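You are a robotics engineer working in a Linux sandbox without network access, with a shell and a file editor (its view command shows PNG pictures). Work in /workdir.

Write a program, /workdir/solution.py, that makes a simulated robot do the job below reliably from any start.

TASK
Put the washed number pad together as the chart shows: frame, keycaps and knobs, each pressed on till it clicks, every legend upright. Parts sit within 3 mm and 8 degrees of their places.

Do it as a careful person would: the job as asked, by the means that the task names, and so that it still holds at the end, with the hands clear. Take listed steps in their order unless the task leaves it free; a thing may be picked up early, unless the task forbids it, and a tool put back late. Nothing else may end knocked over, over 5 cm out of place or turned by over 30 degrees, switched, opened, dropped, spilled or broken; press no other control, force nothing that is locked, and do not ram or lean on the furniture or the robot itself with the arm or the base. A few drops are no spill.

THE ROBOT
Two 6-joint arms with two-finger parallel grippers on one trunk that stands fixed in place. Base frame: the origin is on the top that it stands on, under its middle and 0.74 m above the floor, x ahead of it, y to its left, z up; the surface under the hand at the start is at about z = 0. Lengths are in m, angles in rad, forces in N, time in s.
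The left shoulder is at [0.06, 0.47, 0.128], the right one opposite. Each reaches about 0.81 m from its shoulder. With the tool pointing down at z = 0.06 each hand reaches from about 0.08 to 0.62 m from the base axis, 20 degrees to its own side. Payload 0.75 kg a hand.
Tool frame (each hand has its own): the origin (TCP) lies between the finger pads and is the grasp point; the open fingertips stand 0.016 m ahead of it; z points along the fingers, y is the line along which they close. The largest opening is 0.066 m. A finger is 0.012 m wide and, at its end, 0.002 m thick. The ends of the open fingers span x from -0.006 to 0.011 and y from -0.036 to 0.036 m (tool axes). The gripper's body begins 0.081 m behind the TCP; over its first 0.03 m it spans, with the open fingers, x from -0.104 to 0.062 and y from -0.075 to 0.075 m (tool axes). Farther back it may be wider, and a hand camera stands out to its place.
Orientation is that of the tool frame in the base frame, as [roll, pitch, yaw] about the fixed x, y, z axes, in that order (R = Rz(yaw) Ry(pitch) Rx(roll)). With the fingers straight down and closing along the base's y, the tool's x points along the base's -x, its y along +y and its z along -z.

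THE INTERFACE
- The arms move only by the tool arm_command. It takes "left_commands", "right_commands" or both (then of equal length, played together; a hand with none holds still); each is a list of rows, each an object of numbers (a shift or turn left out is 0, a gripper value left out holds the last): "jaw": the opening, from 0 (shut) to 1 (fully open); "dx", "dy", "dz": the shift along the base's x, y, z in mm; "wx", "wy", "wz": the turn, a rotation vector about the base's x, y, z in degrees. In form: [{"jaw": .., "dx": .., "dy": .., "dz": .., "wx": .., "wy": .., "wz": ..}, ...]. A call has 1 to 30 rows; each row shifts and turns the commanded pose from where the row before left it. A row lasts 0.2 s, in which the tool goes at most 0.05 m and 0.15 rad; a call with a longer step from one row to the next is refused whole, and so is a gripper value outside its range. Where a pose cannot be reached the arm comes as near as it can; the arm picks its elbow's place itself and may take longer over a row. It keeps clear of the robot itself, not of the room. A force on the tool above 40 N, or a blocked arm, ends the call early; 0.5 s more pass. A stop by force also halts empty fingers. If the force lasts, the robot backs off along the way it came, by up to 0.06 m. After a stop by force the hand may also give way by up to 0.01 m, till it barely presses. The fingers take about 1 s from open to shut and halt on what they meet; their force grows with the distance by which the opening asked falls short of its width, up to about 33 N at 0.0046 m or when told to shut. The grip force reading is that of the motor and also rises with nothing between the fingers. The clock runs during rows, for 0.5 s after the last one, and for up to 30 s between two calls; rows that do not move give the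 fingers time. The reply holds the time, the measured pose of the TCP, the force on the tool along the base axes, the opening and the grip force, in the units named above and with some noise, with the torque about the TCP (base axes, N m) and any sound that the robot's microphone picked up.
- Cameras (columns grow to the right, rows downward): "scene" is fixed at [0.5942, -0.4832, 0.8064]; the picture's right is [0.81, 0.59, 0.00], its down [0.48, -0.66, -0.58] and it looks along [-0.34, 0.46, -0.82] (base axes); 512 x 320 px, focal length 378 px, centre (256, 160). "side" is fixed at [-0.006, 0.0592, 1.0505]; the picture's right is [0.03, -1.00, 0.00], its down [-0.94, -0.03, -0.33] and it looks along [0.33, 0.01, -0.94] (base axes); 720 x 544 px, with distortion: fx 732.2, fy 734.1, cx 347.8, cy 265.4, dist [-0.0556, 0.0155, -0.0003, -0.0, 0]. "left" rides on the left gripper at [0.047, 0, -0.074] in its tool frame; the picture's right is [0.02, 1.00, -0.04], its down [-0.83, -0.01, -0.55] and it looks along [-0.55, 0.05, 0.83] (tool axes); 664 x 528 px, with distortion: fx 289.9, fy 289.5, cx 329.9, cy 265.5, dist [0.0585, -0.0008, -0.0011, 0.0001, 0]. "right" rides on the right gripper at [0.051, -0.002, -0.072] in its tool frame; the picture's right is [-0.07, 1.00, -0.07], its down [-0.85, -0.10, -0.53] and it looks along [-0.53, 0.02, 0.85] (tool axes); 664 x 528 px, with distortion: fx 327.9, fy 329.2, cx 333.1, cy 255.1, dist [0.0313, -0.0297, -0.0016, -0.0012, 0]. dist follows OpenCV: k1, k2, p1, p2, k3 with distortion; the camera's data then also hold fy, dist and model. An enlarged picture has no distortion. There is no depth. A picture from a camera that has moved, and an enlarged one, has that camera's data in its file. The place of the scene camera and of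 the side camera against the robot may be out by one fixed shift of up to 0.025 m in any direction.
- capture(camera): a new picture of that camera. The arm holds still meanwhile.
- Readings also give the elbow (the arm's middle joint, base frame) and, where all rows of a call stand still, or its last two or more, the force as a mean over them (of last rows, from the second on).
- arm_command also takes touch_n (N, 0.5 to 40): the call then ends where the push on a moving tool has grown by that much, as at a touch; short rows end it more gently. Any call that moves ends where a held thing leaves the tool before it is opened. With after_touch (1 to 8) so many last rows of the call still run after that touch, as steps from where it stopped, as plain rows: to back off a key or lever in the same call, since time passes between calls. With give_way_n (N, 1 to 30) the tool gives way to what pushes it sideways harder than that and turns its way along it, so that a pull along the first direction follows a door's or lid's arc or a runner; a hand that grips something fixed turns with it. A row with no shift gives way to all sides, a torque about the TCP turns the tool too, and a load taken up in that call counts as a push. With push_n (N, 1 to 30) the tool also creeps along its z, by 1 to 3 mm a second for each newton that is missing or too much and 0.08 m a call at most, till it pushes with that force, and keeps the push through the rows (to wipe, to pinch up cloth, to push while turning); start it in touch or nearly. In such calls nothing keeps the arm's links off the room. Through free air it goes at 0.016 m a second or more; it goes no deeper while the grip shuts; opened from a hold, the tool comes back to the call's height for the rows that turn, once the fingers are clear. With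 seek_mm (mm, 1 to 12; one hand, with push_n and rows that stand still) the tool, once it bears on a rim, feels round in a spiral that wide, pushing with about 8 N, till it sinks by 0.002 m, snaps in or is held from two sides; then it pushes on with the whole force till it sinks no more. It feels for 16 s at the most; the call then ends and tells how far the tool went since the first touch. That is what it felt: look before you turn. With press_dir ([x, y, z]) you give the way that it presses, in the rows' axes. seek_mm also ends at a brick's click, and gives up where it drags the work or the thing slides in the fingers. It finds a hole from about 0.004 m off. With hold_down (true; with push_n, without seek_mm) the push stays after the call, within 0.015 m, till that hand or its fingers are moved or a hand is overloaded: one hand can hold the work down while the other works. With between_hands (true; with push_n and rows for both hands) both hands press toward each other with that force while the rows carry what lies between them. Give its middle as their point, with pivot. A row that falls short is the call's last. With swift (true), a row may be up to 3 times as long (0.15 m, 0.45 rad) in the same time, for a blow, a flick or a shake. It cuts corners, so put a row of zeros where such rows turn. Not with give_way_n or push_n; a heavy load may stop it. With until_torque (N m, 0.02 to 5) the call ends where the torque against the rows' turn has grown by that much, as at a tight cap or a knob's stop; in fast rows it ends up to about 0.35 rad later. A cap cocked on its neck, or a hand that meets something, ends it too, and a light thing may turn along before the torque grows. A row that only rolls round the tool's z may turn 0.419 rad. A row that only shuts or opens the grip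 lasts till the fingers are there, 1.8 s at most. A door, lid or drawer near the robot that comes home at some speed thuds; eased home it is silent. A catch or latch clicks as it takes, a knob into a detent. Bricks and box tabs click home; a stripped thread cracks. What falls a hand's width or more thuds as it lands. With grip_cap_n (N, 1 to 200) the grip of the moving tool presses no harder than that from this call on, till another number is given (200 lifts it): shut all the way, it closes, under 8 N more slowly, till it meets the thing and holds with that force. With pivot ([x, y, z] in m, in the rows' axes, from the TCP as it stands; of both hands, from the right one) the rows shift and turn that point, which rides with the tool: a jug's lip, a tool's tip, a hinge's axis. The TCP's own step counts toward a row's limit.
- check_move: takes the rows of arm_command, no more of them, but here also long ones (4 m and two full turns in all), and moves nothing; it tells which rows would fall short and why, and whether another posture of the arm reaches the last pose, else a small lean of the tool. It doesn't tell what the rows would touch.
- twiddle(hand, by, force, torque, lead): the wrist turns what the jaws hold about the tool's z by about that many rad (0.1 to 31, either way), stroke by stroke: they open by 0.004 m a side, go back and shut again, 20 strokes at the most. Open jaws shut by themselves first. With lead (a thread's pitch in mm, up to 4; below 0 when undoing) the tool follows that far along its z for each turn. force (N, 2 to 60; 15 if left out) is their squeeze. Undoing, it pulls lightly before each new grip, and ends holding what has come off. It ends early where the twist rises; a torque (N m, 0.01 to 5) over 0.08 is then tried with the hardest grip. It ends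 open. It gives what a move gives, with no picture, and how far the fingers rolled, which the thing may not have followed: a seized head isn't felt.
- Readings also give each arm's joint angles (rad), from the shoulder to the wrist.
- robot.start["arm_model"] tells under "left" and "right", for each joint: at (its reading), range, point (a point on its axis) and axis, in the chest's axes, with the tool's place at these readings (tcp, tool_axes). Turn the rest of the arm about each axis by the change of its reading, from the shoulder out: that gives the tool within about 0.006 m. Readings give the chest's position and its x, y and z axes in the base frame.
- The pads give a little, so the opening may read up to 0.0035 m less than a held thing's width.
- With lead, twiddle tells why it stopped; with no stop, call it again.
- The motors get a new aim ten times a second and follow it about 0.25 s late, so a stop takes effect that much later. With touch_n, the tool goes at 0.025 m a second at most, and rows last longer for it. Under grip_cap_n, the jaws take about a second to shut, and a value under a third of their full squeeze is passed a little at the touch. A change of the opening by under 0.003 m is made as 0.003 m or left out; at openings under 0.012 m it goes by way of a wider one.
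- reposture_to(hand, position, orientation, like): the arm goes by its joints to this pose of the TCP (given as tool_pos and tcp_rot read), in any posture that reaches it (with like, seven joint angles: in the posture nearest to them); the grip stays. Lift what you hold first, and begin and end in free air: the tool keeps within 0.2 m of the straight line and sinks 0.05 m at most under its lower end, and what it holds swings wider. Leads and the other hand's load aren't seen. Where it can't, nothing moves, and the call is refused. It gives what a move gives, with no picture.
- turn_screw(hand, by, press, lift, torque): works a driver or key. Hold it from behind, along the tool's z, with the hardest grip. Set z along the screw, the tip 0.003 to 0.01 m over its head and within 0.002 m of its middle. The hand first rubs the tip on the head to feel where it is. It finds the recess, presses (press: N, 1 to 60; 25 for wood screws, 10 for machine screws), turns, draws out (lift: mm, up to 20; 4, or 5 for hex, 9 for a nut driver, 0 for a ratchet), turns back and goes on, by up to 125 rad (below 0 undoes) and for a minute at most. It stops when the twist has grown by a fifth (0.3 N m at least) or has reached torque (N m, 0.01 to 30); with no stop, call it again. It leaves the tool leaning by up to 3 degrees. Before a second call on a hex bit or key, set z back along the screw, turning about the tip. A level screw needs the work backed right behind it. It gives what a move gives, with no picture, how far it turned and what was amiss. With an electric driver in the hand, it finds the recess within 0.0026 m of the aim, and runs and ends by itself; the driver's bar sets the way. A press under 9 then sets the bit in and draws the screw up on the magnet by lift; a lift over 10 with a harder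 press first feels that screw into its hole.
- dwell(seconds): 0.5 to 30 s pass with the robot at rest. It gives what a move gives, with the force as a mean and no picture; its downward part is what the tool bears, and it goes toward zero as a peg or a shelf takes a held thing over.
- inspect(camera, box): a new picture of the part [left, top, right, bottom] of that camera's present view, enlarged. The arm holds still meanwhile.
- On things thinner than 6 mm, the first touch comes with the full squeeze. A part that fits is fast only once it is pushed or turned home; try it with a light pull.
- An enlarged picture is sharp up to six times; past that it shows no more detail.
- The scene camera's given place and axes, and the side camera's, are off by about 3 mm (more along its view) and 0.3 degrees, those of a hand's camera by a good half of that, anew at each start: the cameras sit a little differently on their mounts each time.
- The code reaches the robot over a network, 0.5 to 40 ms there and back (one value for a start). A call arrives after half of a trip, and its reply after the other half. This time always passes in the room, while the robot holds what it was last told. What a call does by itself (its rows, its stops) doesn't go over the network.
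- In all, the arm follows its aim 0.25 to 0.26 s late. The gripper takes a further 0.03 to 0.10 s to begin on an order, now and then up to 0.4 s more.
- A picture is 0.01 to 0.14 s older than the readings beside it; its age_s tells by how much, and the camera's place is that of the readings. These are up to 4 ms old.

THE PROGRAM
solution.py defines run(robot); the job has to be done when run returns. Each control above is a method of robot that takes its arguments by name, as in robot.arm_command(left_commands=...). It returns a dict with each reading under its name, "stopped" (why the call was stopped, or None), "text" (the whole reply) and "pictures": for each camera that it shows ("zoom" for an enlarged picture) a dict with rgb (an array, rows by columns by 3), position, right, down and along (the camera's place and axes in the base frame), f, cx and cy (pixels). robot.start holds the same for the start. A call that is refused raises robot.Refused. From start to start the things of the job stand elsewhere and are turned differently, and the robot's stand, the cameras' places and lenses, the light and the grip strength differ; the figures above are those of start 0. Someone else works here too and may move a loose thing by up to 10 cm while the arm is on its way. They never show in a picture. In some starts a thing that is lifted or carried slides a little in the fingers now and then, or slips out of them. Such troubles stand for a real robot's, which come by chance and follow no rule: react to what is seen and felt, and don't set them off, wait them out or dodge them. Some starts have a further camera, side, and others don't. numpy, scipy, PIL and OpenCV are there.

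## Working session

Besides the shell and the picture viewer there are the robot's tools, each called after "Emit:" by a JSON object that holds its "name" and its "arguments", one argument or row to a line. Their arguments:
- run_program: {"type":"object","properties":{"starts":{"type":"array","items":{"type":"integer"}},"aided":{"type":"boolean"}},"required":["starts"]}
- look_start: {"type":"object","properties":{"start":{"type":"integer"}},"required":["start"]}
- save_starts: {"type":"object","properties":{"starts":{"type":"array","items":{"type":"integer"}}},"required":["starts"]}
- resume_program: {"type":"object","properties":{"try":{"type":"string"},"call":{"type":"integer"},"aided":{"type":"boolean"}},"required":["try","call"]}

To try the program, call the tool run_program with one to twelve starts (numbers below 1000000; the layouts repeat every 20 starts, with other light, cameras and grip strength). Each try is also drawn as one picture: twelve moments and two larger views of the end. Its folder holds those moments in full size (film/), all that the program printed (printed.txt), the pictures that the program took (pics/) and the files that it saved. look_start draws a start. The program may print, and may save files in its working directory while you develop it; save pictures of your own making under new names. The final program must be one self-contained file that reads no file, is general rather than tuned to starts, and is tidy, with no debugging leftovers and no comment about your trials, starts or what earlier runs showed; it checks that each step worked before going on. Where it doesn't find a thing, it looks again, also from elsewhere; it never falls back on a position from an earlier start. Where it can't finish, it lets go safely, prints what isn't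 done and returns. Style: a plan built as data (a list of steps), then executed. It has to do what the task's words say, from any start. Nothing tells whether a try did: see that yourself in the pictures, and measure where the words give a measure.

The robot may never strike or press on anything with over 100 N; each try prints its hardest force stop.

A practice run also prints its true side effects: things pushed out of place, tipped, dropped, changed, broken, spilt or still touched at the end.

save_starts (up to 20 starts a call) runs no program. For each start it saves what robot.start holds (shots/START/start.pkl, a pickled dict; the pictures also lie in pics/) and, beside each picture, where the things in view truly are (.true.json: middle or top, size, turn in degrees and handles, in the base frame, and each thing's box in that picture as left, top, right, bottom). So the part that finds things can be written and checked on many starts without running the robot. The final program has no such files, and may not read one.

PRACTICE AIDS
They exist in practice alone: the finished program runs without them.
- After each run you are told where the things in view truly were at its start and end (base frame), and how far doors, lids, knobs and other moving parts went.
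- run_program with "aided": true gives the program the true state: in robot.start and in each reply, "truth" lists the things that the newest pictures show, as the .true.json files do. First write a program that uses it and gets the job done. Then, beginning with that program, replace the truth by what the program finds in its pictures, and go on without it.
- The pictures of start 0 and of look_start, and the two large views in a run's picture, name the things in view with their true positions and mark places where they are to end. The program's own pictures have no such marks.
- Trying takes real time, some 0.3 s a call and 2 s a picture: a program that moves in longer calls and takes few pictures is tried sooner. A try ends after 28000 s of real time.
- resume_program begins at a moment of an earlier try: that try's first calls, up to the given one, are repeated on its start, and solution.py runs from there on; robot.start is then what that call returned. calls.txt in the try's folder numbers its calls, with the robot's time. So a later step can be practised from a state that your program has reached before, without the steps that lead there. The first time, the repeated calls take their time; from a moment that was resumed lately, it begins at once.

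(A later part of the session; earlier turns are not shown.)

View /workdir/v/m.png

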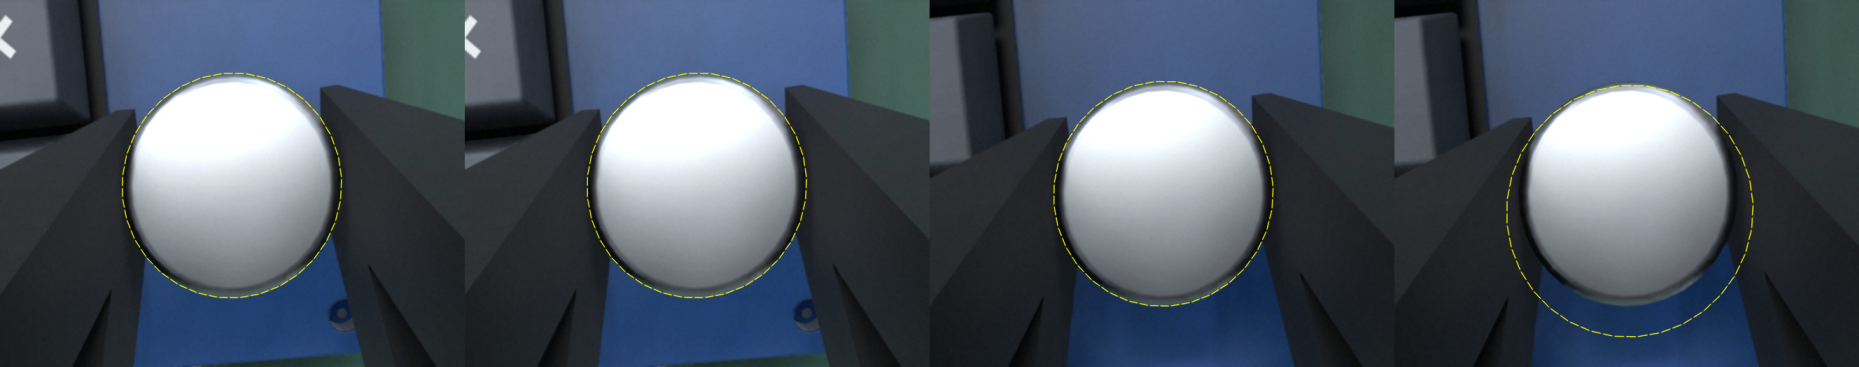

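```bash
cd /workdir; md5sum solution.py dev/final_v10.py; wc -l src/*.py; grep -n "class Knob" -A 150 src/d_aparts.py
```

```text
3bebbf572e14d907961a5de40b2316bf  solution.py
3bebbf572e14d907961a5de40b2316bf  dev/final_v10.py
  100 src/a_geom.py
   42 src/b_hand.py
  234 src/c_view.py
  302 src/d_aparts.py
  296 src/d_arm.py
   82 src/e_room.py
  120 src/f_survey.py
  256 src/g_bench.py
  466 src/h_job.py
   23 src/i_run.py
 1921 total
156:class Knob(Part):
157-    turns = np.arange(0, 360, 30) * DEG
158-
159-    def __init__(self, name, unit):
160-        super().__init__(name, unit, SHAFTS[name], 15, 10.9, 8.2, [(21, 18, 15)], 4, leeway=3)
161-        low, top = ring(8.9, 0, n=32) * unit, ring(8.9, 14.1, n=32) * unit
162-        self.solids, self.hollows = [np.vstack([low, top])], [ring(3.2) * unit]
163-        self.outline = self.shape = Shape().wall(low, top, True).block(low[::8], top[::8]).block(low[4::8], top[4::8])
164-        self.rim = Shape().loop(top)
165-
166-    def likeness(self, view, T):
167-        """How well a light disc without a hole shows at T, from -1 to 1."""
168-        face = np.log(view.flat(T @ shift(z=14.1 * self.unit), 12 * self.unit, 48)[..., 0] + 6)
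169-        radii, slope = norm(np.dstack(np.indices(face.shape)) - 23.5) / 2, np.hypot(*np.gradient(face))
170-        if slope[abs(radii - 3.1) < 0.8].mean() > 3 * slope[abs(radii - 6) < 1].mean() + 0.015:
171-            return -1.0
172-        return np.corrcoef(face.ravel(), radii.ravel() < 8.9)[0, 1]
173-
174-    def measure(self, view, T, radius, turn, known):
175-        """Its wall mirrors the room; where that doesn't show, it is found by its top and taken to be as high as T."""
176-        seen, share = locate(view, self.shape, T, [0], radius, 0.04, 0.001)
177-        if share < 0.62:
178-            seen = at_height(view, locate(view, self.rim, T, [0], radius, 0, 0.001)[0], T[2, 3], self.height)
179-            if share + 2 * self.likeness(view, seen) < 1.45:
180-                return None
181-        return pose(T[:3, :3], seen[:3, 3])
182-
183-    def other_faces(self):
184-        return [Toppled(self, 0, 90, 90), Toppled(self, 0, 180, 0)]
185-
186-    def grips(self):
187-        for yaw in self.turns:
188-            yield 5 * self.unit * UP, yaw, 17.8 * self.unit, 0.0
189-
190-
191-class Frame(Part):
192-    lean_rise = 7 * MM
193-
194-    def __init__(self, unit):
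195-        super().__init__("frame", unit, (0, 0), 7.6, 2.1, 0.45, [(21, 19), (8.5, 5.5)], 2, leeway=3.5)
196-        outer = [oblong(-48.55, 48.55, -57.4, 81.4, z) * unit for z in (0, 7.6)]
197-        window = [oblong(-39.6, 39.6, -49.05, 49.05, z) * unit for z in (0, 7.6)]
198-        self.outer, self.window = outer[1], window[1]
199-        self.outline = self.shape = Shape().wall(*outer).wall(*(loop[::-1] for loop in window))
200-        for k in range(4):
201-            self.shape.block(*(np.array([a[k - 1], a[k], b[k], b[k - 1]]) for a, b in zip(outer, window)))
202-        self.solids = self.shape.blocks.reshape(4, 8, 3)
203-        for centre in SHAFTS.values():
204-            self.shape.loop(ring(4.12, 7.6, centre) * unit)
205-        for centre in PINS:
206-            self.shape.loop(ring(2.02, 7.6, centre, 8) * unit)
207-
208-    def corners(self):
209-        return np.vstack([np.linspace(self.outer[k - 1], self.outer[k], 6) for k in range(4)]) - self.height * UP
210-
211-    def distance(self, T, points):
212-        return np.maximum(super().distance(T, points), -from_box(act(inv(T), points), self.window))
213-
214-    def measure(self, view, T, radius, turn, known):
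215-        """Where it doesn't show plainly at the slant of T, it may have sagged in the fingers."""
216-        seen, share = locate(view, self.shape, T, fan(turn, 4), radius, 0.04, 0.003)
217-        if share > 0.75 and abs(seen[2, 3] - T[2, 3]) < 2 * MM:
218-            return seen
219-        sagged = [nudged(T, np.r_[0, 0, -drop * MM, np.array(slant) * DEG])
220-                  for drop in (0, 3, 6) for slant in itertools.product((-3, 0, 3), repeat=3)]
221-        poses = [fit([view], self.shape, slid(view, P, pixels, self.height), doubts(0.05), (12, 8, 5, 3, 2))[0]
222-                 for _, pixels, P in hunt(view, self.shape, sagged, 6 * MM)[:12]]
223-        seen = self.likeliest(view, [seen, fit([view], self.shape, seen, doubts(0.05))[0], *poses], T, known)
224-        return seen if max(share, view.agreement(self.shape, seen)) > 0.55 else None
225-
226-    def presses(self):
227-        """Pressed at one side it only tips, so the open fingers bridge a corner of its window."""
228-        for side in (-1, 1):
229-            for angle in np.array([30, 45, 60]) * DEG:
230-                x, y = np.array([42.5, 52.5]) * self.unit - (WIDE / 2 + MM) * np.array([np.sin(angle), np.cos(angle)])
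231-                for flip in (0, np.pi):
232-                    yield np.array([side * x, y, self.height]), side * angle + flip, WIDE, abs(angle - 45 * DEG)
233-
234-    def grips(self):
235-        for side in (-1, 1):
236-            for facing in (-1, 1):
237-                for y in (-28, -3, 25):
238-                    yield (np.array([side * 44.08, y, 1]) * self.unit, -facing * np.pi / 2, 8.95 * self.unit,
239-                           abs(y - 11 - 14 * facing) / 40)
240-            yield np.array([0, -53.2, 1]) * self.unit, (1 + side) * np.pi / 2, 8.35 * self.unit, 1.5
241-            yield np.array([0, 65.2, 1]) * self.unit, (1 + side) * np.pi / 2, 32.35 * self.unit, 1.5
242-
243-
244-class Toppled(Part):
245-    """A cap or knob that lies on another face, with its top tipped toward x. Its origin is under its middle.
246-
247-    Turned by more than `span` degrees either way, it looks the same again.
248-    """
249-
250-    turns = ()
251-
252-    def __init__(self, part, yaw, angle, span):
253-        R = rot([0, angle * DEG, 0]) @ rz(yaw * DEG)
254-        corners = part.corners() @ R.T
255-        super().__init__(part.name, part.unit, (0, 0), np.ptp(corners[:, 2]) / part.unit, 0, 0, [], 0)
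256-        lying, edges = pose(R, -np.r_[corners.mean(0)[:2], corners[:, 2].min()]), Shape().join(part.outline, 0)
257-        for loop in part.hollows:
258-            edges.add(loop, np.roll(loop, -1, 0), -UP, -UP)
259-        self.solids, self.failures, self.span = [act(lying, part.corners())], part.failures, span
260-        ends, faces = np.swapaxes(act(lying, edges.ends), 0, 1), np.swapaxes(edges.faces @ R.T, 0, 1)
261-        self.shape = Shape().add(*ends, *faces, edges.smooth)
262-
263-    def find(self, view, T, radius, turn):
264-        """How surely it lies near T and as high as T, and its pose. In doubt, it points the way that T does."""
265-        turn = min(turn, self.span)
266-        if turn > 45:
267-            finds = [self.find(view, turned(T, angle * DEG), radius, 20) for angle in range(-turn, turn, 45)]
268-            return max(finds, key=lambda find: find[0] + 0.05 * (abs(yaw_of(inv(T) @ find[1])) < 90 * DEG))
269-        seen, _ = locate(view, self.shape, T, fan(turn, 5), radius, 0, 0.003)
270-        sureness = view.agreement(self.shape, seen) - abs(seen[2, 3] - T[2, 3]) / 0.04
271-        return sureness, pose((seen if turn else T)[:3, :3], at_height(view, seen, T[2, 3], self.height / 2)[:3, 3])
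272-
273-    def measure(self, view, T, radius, turn, known):
274-        sureness, seen = self.find(view, T, radius, turn)
275-        return seen if sureness > 0.1 else None
276-
277-    def grips(self):
278-        for yaw in (0, np.pi):
279-            yield np.array([-2, 0, 3.5]) * self.unit, yaw, np.ptp(self.corners()[:, 1]), 0.0
280-
281-    def tipped_back(self, angle):
282-        """Its pose over its origin, once it is turned that far toward upright."""
283-        R = rot([0, -angle, 0])
284-        return pose(R, -np.r_[(self.corners() @ R.T).mean(0)[:2], (self.corners() @ R.T)[:, 2].min()])
285-
286-
287-def pad_shape(unit, seated=()):
288-    """The pad's edges with these parts on it. Its origin is the middle of the keys, on the plate."""
289-    shape, names = Shape(), [part.name for part in seated]
290-    for part in seated:
291-        shape.join(part.outline, part.place())
292-    if "frame" not in names:
293-        shape.loop(oblong(-38.9, 38.9, -48.4, 48.4, 0) * unit).loop(oblong(-48.6, 48.6, -57.2, 80.8, -1.1) * unit)
294-    for key, (column, row) in KEYS.items():
295-        if key not in names:
296-            shape.loop((oblong(-3.25, 3.25, -2.8, 2.8, 6) + [(column - 1.5) * PITCH, (2 - row) * PITCH, 0]) * unit)
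297-    for name, centre in SHAFTS.items():
298-        if "frame" in names and name not in names:
299-            shape.loop(ring(1.3, 16.6, centre, 6) * unit)
300-    return shape
301-
302-
```

```bash
cd /workdir; sed -n 1,155p src/d_aparts.py; cat src/c_view.py
```

```text
# ---------------------------------------------------------------- the parts

# The parts' measures are those of a pad with this key pitch; `unit` is what one of them is in metres.
PITCH = 19.05
# Column and row of each key, in an order in which no cap has to go between two others.
KEYS = {"Num": (0, 0), "/": (1, 0), "x": (2, 0),
        "7": (0, 1), "8": (1, 1), "9": (2, 1),
        "4": (0, 2), "5": (1, 2), "6": (2, 2),
        "1": (0, 3), "2": (1, 3), "3": (2, 3),
        "0": (0.5, 4), "Del": (2, 4),
        "-": (3, 0), "+": (3, 1.5), "Enter": (3, 3.5)}
LIGHT_INK = ("Num", "/", "x", "-", "+", "Enter")
SHAFTS = {"left knob": (-21.8, 65.6), "right knob": (21.8, 65.6)}
PINS = [(x, y) for x in (-43.85, 43.85) for y in (-52.55, 75.5)]
PLATE_HEIGHT, FRAME_TOP = 21.3, 8.05

# The outlines of the upright legends: loops of x, y bytes, 19.8 to the unit, in base 85.
LEGENDS = {
    "Num": ";T_-h<Lv6^^X38W1?Law4;%s;0r~y%_3-fX?fUH- 9~~d)E9oo=E)X*mI1@b!J?Kj4Obb*MSrS|fUFl!vYUpYYWE)l<N)<#LJsvb2Efy#"
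           "p mo1eYmgu18qUod;!06EE&@IO<#45x6rz`",
    "/": "9AyS&0%GB|<Fop*{<a=q",
    "x": "A3YpA03qQ$)HBsB@DkJW-sa=x{sJB5Deo%u4-hIYDlz",
    "-": "!#2Yp#vV2vI3YMTHaN#P",
    "7": "I$_0N#Yo3S8%6#X?e^i(;Isj>1k(=m8xcE2",
    "8": "^aKk85dawX7~B=q3(fM)>(b`h<n8A8?Ee ^h^j$6GIj_6)OxM0UY%m>L}?y>_z {bSx;)K|(%$34m?)EeUu(+SD`!|}u8#njTm=ePm27Pu|"
         "LIn_JuGXg0K8xSfQG$=PaGE6I09$o",
    "9": "%AL%NH;y)+%%1 `AG{!6FnF#7atQA3=RMa_6zP1=osWA=soa7 0%GZ3)m6wv!!O7V(*ND~>+}2b4EY!X8UYpJ5ZDLN|IYBx<lo5J%*@!n;<"
         ")p)4z?x5Gut`*IV3MfB~%+*",
    "+": "`9SwQ_8-+9)C|`N^a%F^_vQ!V3+M|54hSp>E*L5u3?B+U",
    "4": "3_lI>3-H_U+Vu 2x7kSz1hIm3fB$P4z((@Ew(MxFxNxaMC?NFFYqk$EMW",
    "5": "&SJ*}<plN)2M!em8}Sy~3DEM;=-A=o!{Nf+$I;cm=C}a09lJ5gJKa6`I1DKt87BZK=^*Jv?Mg99GfXmICu0",
    "6": "%bv}RH;y=+HlWR* `wImN4+j_j8uc3G7TFHb1kL%+@zm$&>i_Tt {$t}>(@MuD#sA9Q*2w9(2DKcyEyXz4JMuULGY%>kA0H7S0V47p=M&`>"
         "=rQg-_C)|m3`ZI{GCVauE>I*|5@7",
    "1": "6=L>b%tg&E@I&=O_R;dq%+1Qm%d|YSKej&18_gHb",
    "2": "+gr;^#XZF{<1y(z@I?ek5<nF$3mfA0%G|=s!nQcJIMD0T^4}c;F&Z{4Ha#&+B3ln(^<w",
    "3": "_+#Z?)mF(y#W><K?L_xT2}ck?6*Lnj2_5bk?E>%s1^*HH8SNO|5Yzn6>($}s#O1=^$j;cl?6wBA8n`FEF~>O5JLop~Dg_k|B^56oH7YhZGf"
         "5{`5n%",
    "Enter": "E)OshHx)Y(Jqj)f Z5(GDVHjK+QyNt5U+-WHV-jr? GaV@zA`>6~C+|7yL-0rUK>0NDF8D0}NC8R)Ll^ @*CzH-51y!&l%C}+wR;8;}"
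             "hr;?F{Yj@a_5T`40 3nvC0{~G@l1P})B3+xr^8u1bO5fB&?8W<5B5G4 l_{0(#O=lM!}q24q57c&qz1nR!3n<*q!6JMq8+6l!5_pT!z"
             "c",
    "0": "{7MH%5J43)7#tY<6W|Qf0?+i&>)GV{<Q?cY@J0 `C{K&&q~E8#Q(|O*2U<!0JIvrEY3FUI2bcKCsGq%",
    "Del": "5Dym_BN{6eE(t6K5(W 7$pcF{}cQL{_q3k4BZ;pDcLsQJ?k*-C*>RD66_HAKKwomHybY^CM5 t}Mwa(k0m%+W*z`%j>`Btm>;O nmd@=#"
           "M;u`-Q(!*?gQ=?<|^7W%sB Q$SHYQQTnKW87msU_b",
}


class Part:
    """A part to be pressed on. Its origin is in its underside; `pose` is where it was last seen.

    Heights over the pad's plate: it rests loosely at `rests` and is fast at `home`. Each stage of its `approach` has a
    height to look at it, then those to line it up at. In the fingers it takes a force of `push`.
    Its seat gives by `travel`; stopped more than `leeway` too high, it has missed the seat.
    `measure` gives its pose in a view, within a distance and so many degrees of a guess, or None.
    """

    turns, lean_rise, clicks_in_hand = [0.0], 4 * MM, False

    def __init__(self, name, unit, centre, height, rests, home, approach, push, travel=0.0, leeway=1.5):
        self.name, self.unit, self.push = name, unit, push
        self.pose, self.seated, self.fast, self.failures, self.lost_at = None, False, False, 0, np.array([0.25, 0, 0])
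        self.centre, self.approach = np.array(centre) * unit, np.array(approach) * unit
        self.height, self.rests, self.home = height * unit, rests * unit, home * unit
        self.travel, self.leeway = travel * unit, leeway * unit

    def place(self):
        """Its origin on the pad, once it is seated."""
        return np.r_[self.centre, self.home if self.fast else self.rests]

    def seat(self, pad, z):
        return pad @ shift(*self.centre, z)

    def corners(self):
        return np.vstack(self.solids)

    def radius(self):
        return norm(self.corners()[:, :2]).max()

    def distance(self, T, points):
        """How far these points are from its footprint at T."""
        return from_box(act(inv(T), points), self.corners())

    def presses(self):
        """Yields where the fingertips can press on it, the tool's yaw, its opening, and a cost."""
        for yaw in np.arange(0, 360, 30) * DEG:
            yield self.height * UP, yaw, 0.0, 0.0

    def other_faces(self):
        """The ways it may lie after a fall."""
        return []

    def likeliest(self, view, poses, T, known):
        """Which of these poses fits a view best, without straying far from T. T is good along the `known` axes."""
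        return max(poses, key=lambda P: view.agreement(self.shape, P) - norm((P - T)[:3, 3] * known) / 0.03
                   - 1.5 * tilt_of(inv(T) @ P))


class Cap(Part):
    clicks_in_hand = True

    def __init__(self, key, unit):
        column, row = KEYS[key]
        super().__init__(key, unit, ((column - 1.5) * PITCH, (2 - row) * PITCH), 12, 7.7, 6.7, [(15.5, 9)], 29, 4)
        x, y = self.stretch = [PITCH * (place % 1) for place in KEYS[key]]
        low, top = (oblong(-a - x, a + x, -a - y, a + y, z) * unit for a, z in ((9.04, 0), (7.08, 12)))
        self.solids = [np.vstack([low, top])]
        self.hollows = [oblong(-a, a, -b, b, 0) * unit for a, b in ((8.05 + x, 8.05 + y), (2.1, 2.1))]
        self.outline, self.legend = Shape().wall(low, top).block(low, top), Shape()
        loops = [np.frombuffer(base64.b85decode(text), np.int8).reshape(-1, 2) for text in LEGENDS[key].split()]
        for loop in loops:
            self.legend.loop(np.c_[loop / 19.8, np.full(len(loop), 12.45)] * unit)
        self.shape = Shape().wall(low, top).join(self.legend, 0)
        ink = cv2.fillPoly(np.zeros((264, 264), np.float32), [loop * [1, -1] + 132 for loop in loops], 1)
        ink = cv2.GaussianBlur(cv2.resize(ink, (44, 44), interpolation=cv2.INTER_AREA), (0, 0), 0.9)
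        self.ink = self.pattern(ink) * (1 if key in LIGHT_INK else -1)

    @staticmethod
    def pattern(image):
        image = image - cv2.GaussianBlur(image, (0, 0), 8)
        return (image - image.mean()) / (image.std() + 1e-6)

    def likeness(self, view, T):
        """How well the top of a cap at T shows this legend, from -1 to 1."""
        face = view.flat(T @ shift(z=12.45 * self.unit), 132 / 19.8 * self.unit, 44)[..., 1]
        return np.mean(self.pattern(face) * self.ink)

    def read(self, view, T):
        """The likeness and the pose of the best way round for this legend."""
        quarters = (0, 2) if any(self.stretch) else (0, 1, 2, 3)
        poses = [T @ pose(rz(k * np.pi / 2)) for k in quarters]
        return max(((self.likeness(view, P), P) for P in poses), key=lambda item: item[0])

    def measure(self, view, T, radius, turn, known):
        """The legend tells the line of sight; the edges then tell how far along it the cap is."""
        yaws, poses = fan(turn, 5), []
        for tilt_doubt, enough in ((0.003, 0.6), (0.05, 0.3)):
            for shape in (self.outline, self.shape, self.legend):
                _, rough = self.read(view, locate(view, shape, T, yaws, radius, 0.04, tilt_doubt)[0])
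                rough = at_height(view, fit([view], self.legend, rough, doubts(0.001), (6, 3))[0], T[2, 3], self.height)
                guesses = [farther(view, rough, factor, self.height) for factor in np.linspace(0.94, 1.06, 7)]
                poses += [fit([view], self.shape, guess, doubts(tilt_doubt), (4, 3))[0] for guess in guesses]
            seen = self.likeliest(view, poses, T, known)
            if view.agreement(self.shape, seen) > enough and self.likeness(view, seen) > 0.7:
                return seen
        return None

    def other_faces(self):
        sides = [Toppled(self, yaw, 99.3, 180) for yaw in (0, 90)[:1 + any(self.stretch)]]
        return sides + [Toppled(self, 90 * bool(self.stretch[0]), 180, 45 + 45 * any(self.stretch))]

    def grips(self):
        """Yields the fingertips' place, the tool's yaw, the width there, and a cost."""
        for k in range(4):
            yield 4.4 * self.unit * UP, k * np.pi / 2, (16.7 + 2 * self.stretch[1 - k % 2]) * self.unit, 0.0


# ---------------------------------------------------------------- fitting edge models to pictures

class Shape:
    """Edges, each with the normals of the two faces that meet in it, and blocks that may hide them."""

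    def __init__(self):
        self.ends, self.faces, self.smooth = np.zeros((0, 2, 3)), np.zeros((0, 2, 3)), np.zeros(0, bool)
        self.blocks = np.zeros((0, 2, 4, 3))

    def add(self, a, b, face=UP, other=UP, smooth=False):
        a, b, face, other = np.broadcast_arrays(a, b, face, other)
        self.ends = np.r_[self.ends, np.stack([a, b], 1)]
        self.faces = np.r_[self.faces, np.stack([face, other], 1)]
        self.smooth = np.r_[self.smooth, np.full(len(a), smooth)]
        return self

    def loop(self, points):
        return self.add(points, np.roll(points, -1, 0))

    def wall(self, low, high, smooth=False):
        """The wall between two loops: anticlockwise round a solid, clockwise round a hole."""
        out = unit(np.cross(np.roll(low, -1, 0) - low, high - low))
        self.add(high, np.roll(high, -1, 0), out, UP).add(low, np.roll(low, -1, 0), out, -UP)
        return self.add(low, high, out, np.roll(out, 1, 0), smooth)

    def block(self, low, high):
        self.blocks = np.r_[self.blocks, [[low, high]]]
        return self

    def join(self, other, offset):
        self.blocks = np.r_[self.blocks, other.blocks + offset]
        return self.add(*np.swapaxes(other.ends + offset, 0, 1), *np.swapaxes(other.faces, 0, 1), other.smooth)

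    def hides(self, points, eye):
        low, high = self.blocks[:, 0], self.blocks[:, 1]
        sides = unit(np.cross(np.roll(low, -1, 1) - low, high - low))
        normals = np.concatenate([sides, np.broadcast_to([-UP, UP], (len(low), 2, 3))], 1)
        levels = (normals * np.concatenate([low, low[:, :1], high[:, :1]], 1)).sum(2) - 0.15 * MM
        rates = normals @ (eye - points).T + 1e-12
        crossings = (levels[..., None] - normals @ points.T) / rates
        return (np.where(rates < 0, crossings, 0).max(1, initial=0) < np.where(rates > 0, crossings, 1).min(1)).any(0)

    def seen_from(self, eye):
        front = (self.faces * unit(eye - self.ends.mean(1))[:, None]).sum(2) > 0
        return self.ends[np.where(self.smooth, front[:, 0] != front[:, 1], front.any(1))]


class View:
    """An undistorted picture. `pose` is its camera's; `clear` marks the pixels that the hand doesn't hide."""

    def __init__(self, picture, camera):
        self.raw, self.pose = np.asarray(picture["rgb"]), camera
        self.f, self.c = picture["f"], np.array([picture["cx"], picture["cy"]])
        self.clear = np.ones(self.raw.shape[:2], np.uint8)

    @property
    def rgb(self):
        return cv2.GaussianBlur(self.raw.astype(np.float32), (0, 0), 0.7)

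    @cached_property
    def tone(self):
        return np.sqrt(self.rgb + 4)

    def project(self, points):
        X = act(inv(self.pose), points)
        return X[..., :2] / np.maximum(X[..., 2:], 1e-3) * self.f + self.c

    def rays(self, pixels):
        xy = (np.asarray(pixels, float) - self.c) / self.f
        return np.concatenate([xy, np.ones_like(xy[..., :1])], -1) @ self.pose[:3, :3].T

    def on_plane(self, pixels, z):
        rays = self.rays(pixels)
        return self.pose[:3, 3] + rays * (z - self.pose[2, 3]) / np.minimum(rays[..., 2:], -1e-3)

    def hide(self, points):
        hull = cv2.convexHull(np.clip(self.project(points), -2e4, 2e4).astype(np.int32))
        cv2.fillConvexPoly(self.clear, hull, 0)

    def shows(self, points):
        return sample(self.clear, self.project(points).reshape(1, -1, 2), cv2.BORDER_CONSTANT)[0] > 0

    def flat(self, T, half, size):
        """The square of that half width in the xy plane of T, as seen from straight above."""
        u = ((np.arange(size) + 0.5) / size * 2 - 1) * half
        x, y = np.meshgrid(u, -u)
        return sample(self.tone, self.project(act(T, np.dstack([x, y, 0 * x])))) ** 2 - 4

    def pieces(self, shape, T, length):
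        """The edges of a shape that show here, cut into pieces about that many pixels long."""
        eye = act(inv(T), self.pose[:3, 3])
        ends = shape.seen_from(eye)
        px = self.project(act(T, ends))
        count = np.clip(np.round(norm(px[:, 1] - px[:, 0]) / length), 1, 80).astype(int)
        edge = np.repeat(np.arange(len(ends)), count)
        index = np.concatenate([np.arange(n) for n in count])
        u = (index[:, None] + [0.1, 0.9]) / count[edge, None]
        cut = ends[edge, :1] + u[..., None] * (ends[edge, 1:] - ends[edge, :1])
        return cut[self.shows(act(T, cut)).reshape(-1, 2).all(1) & ~shape.hides(cut.mean(1), eye)]

    def edges_near(self, px, reach):
        """Looks across each piece for an edge: its place, its normal and its strength."""
        along = px[:, 1] - px[:, 0]
        normal = unit(along)[:, ::-1] * [1, -1]
        steps = np.arange(-reach - 2, reach + 3)
        across = steps[None, :, None] * normal[:, None]
        profile = np.mean([sample(self.tone, (px[:, 0] + u * along)[:, None] + across)
                           for u in np.linspace(0, 1, 9)], 0)
        slope = norm(profile[:, 2:] - profile[:, :-2])
        left, mid, right = slope[:, :-2], slope[:, 1:-1], slope[:, 2:]
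        merit = np.sqrt(mid) * (mid >= left) * (mid >= right) / (1 + (steps[2:-2] / reach) ** 2)
        best = np.arange(len(px)), merit.argmax(1)
        bend = np.minimum(left[best] - 2 * mid[best] + right[best], -1e-6)
        offset = best[1] - reach + np.clip(0.5 * (left[best] - right[best]) / bend, -1, 1)
        return px.mean(1) + offset[:, None] * normal, normal, mid[best] * (merit[best] > 0)

    def agreement(self, shape, T):
        """How closely and plainly the shape's edges show, from 0 to 1."""
        px = self.project(act(T, self.pieces(shape, T, 18)))
        if not len(px):
            return 0.0
        at, _, strength = self.edges_near(px, 3)
        return np.average(np.exp(-norm(px.mean(1) - at) ** 2 / 2) * strength ** 2 / (strength ** 2 + 0.1),
                          weights=norm(px[:, 1] - px[:, 0]))


def sample(image, pixels, border=cv2.BORDER_REPLICATE):
    pixels = np.clip(pixels, -3e4, 3e4).astype(np.float32)
    return cv2.remap(image, pixels[..., 0], pixels[..., 1], cv2.INTER_LINEAR, borderMode=border)


def nudged(T, x):
    return T @ pose(rot(x[3:]), x[:3])


def doubts(tilt):
    return np.array([0.005, 0.005, 0.005, tilt, tilt, 0.1])


def fit(views, shape, T, spread, reaches=(8, 4, 2, 2), prior=None):
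    """Moves a shape onto the edges in the views.

    `spread` says how far the pose may be off `prior` (x, y, z and three turns, in its own axes).
    Returns the pose and the share of the shape's edges that was found.
    """
    prior = T if prior is None else prior
    share = 0.0
    for reach in reaches:
        marks = []
        for view in views:
            cut = view.pieces(shape, T, 18)
            if len(cut):
                edges = view.edges_near(view.project(act(T, cut)), reach)
                marks.append((view, cut.mean(1), *edges, norm(cut[:, 1] - cut[:, 0])))
        if not marks:
            return T, 0.0
        strength, length = (np.concatenate([mark[k] for mark in marks]) for k in (4, 5))
        pixel = norm(T[:3, 3] - views[0].pose[:3, 3]) / views[0].f
        trust = np.minimum(strength / 0.4, 1) ** 2 * np.minimum(length / (10 * pixel), 1)

        def misses(T):
            off = inv(prior) @ T
            edges = [((view.project(act(T, P)) - at) * normal).sum(1) for view, P, at, normal, *_ in marks]
            return np.concatenate(edges + [np.r_[off[:3, 3], rotvec(off[:3, :3])] / spread])

        for scale in (0.6, 0.35, 0.25, 0.25):
            miss = misses(T)
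            J = np.array([misses(nudged(T, d)) - miss for d in np.eye(6) * 1e-6]).T / 1e-6
            weight = np.r_[trust / (1 + (miss[:-6] / (scale * reach)) ** 2), np.ones(6)]
            T = nudged(T, -np.linalg.solve(J.T * weight @ J, J.T * weight @ miss))
        found = (abs(misses(T)[:-6]) < 0.6 * reach) & (strength > 0.12)
        share = length[found].sum() / max(length.sum(), 1.2 * norm(np.ptp(shape.ends, axis=(0, 1))) / 2)
    return T, share


def hunt(view, shape, poses, radius, grain=0.45 * MM):
    """Slides the outline of each pose over the picture. Returns (score, shift in pixels, pose), best first."""
    depth = act(inv(view.pose), act(poses[0], shape.ends.mean((0, 1))))[2]
    k = min(1.0, depth / view.f / grain)
    small = cv2.GaussianBlur(cv2.resize(view.tone, None, fx=k, fy=k, interpolation=cv2.INTER_AREA), (0, 0), 0.8)
    r = int(radius * view.f * k / depth) + 1
    gx, gy = (np.pad(cv2.Sobel(small, -1, *d, ksize=1), ((r + 2,) * 2, (r + 2,) * 2, (0, 0))) for d in ((1, 0), (0, 1)))
    found = []
    for T in poses:
        px = (view.project(act(T, view.pieces(shape, T, 22 / k))) + 0.5) * k - 0.5
        score, total = np.zeros((2 * r + 1, 2 * r + 1), np.float32), 1e-6
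        for a, b in px:
            length = float(norm(b - a))
            spots = np.round(np.linspace(a, b, int(length / 4) + 2)).astype(int) + 2
            sx, sy = (sum(g[y:y + 2 * r + 1, x:x + 2 * r + 1] for x, y in spots) for g in (gx, gy))
            tx, ty = (float(t) / len(spots) for t in unit(b - a))
            power = cv2.transform((sx * ty - sy * tx) ** 2, np.ones((1, 3))) ** 0.5
            score += length * power / (power + 0.35)
            total += length
        _, best, _, at = cv2.minMaxLoc(score)
        found.append((best / total, (np.array(at) - r) / k, T))
    return sorted(found, key=lambda item: -item[0])


def slid(view, T, pixels, height=0.0):
    """The pose moved level so that its point at that height shifts by so many pixels."""
    point = act(T, [0, 0, height])
    return shift(*(view.on_plane(view.project(point) + pixels, point[2]) - point)) @ T


def farther(view, T, factor, height):
    return shift(*(factor - 1) * (act(T, height * UP) - view.pose[:3, 3])) @ T


def at_height(view, T, z, height):
    """The pose moved to that z along the line of sight to its point at that height."""
    top = act(T, height * UP)
    return shift(*(view.on_plane(view.project(top), top[2] + z - T[2, 3]) - top)) @ T


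def locate(view, shape, T, yaws, radius, depth_doubt=0.0, tilt_doubt=0.01):
    """Finds a shape within `radius` of T, turned by one of `yaws`. Returns its pose and the share of edges found."""
    middle, size = shape.ends.mean((0, 1))[2], norm(shape.ends).max()
    depths = 1 + 0.04 * np.arange(-round(depth_doubt / 0.04), round(depth_doubt / 0.04) + 1)
    grain = np.clip(radius / 30, 0.45 * MM, max(size / 70, 0.6 * MM))
    rough = hunt(view, shape, [farther(view, turned(T, a), d, middle) for a in yaws for d in depths], radius, grain)
    results = []
    for _, pixels, T in rough[:3]:
        T = slid(view, T, pixels, middle)
        near = [farther(view, turned(T, a * DEG), d, middle) for a in (-2, 0, 2) for d in (0.96, 0.98, 1, 1.02, 1.04)]
        _, pixels, T = hunt(view, shape, near, 3 * grain, 0.6 * grain)[0]
        reach = int(np.clip((0.4 * MM + size / 80) * view.f / norm(T[:3, 3] - view.pose[:3, 3]), 2, 9))
        reaches = [max(2, reach // n) for n in (1, 2, 3)]
        results.append(fit([view], shape, slid(view, T, pixels, middle), doubts(tilt_doubt), reaches))
        if results[-1][1] > 0.8:
            break
    return max(results, key=lambda result: result[1])
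```

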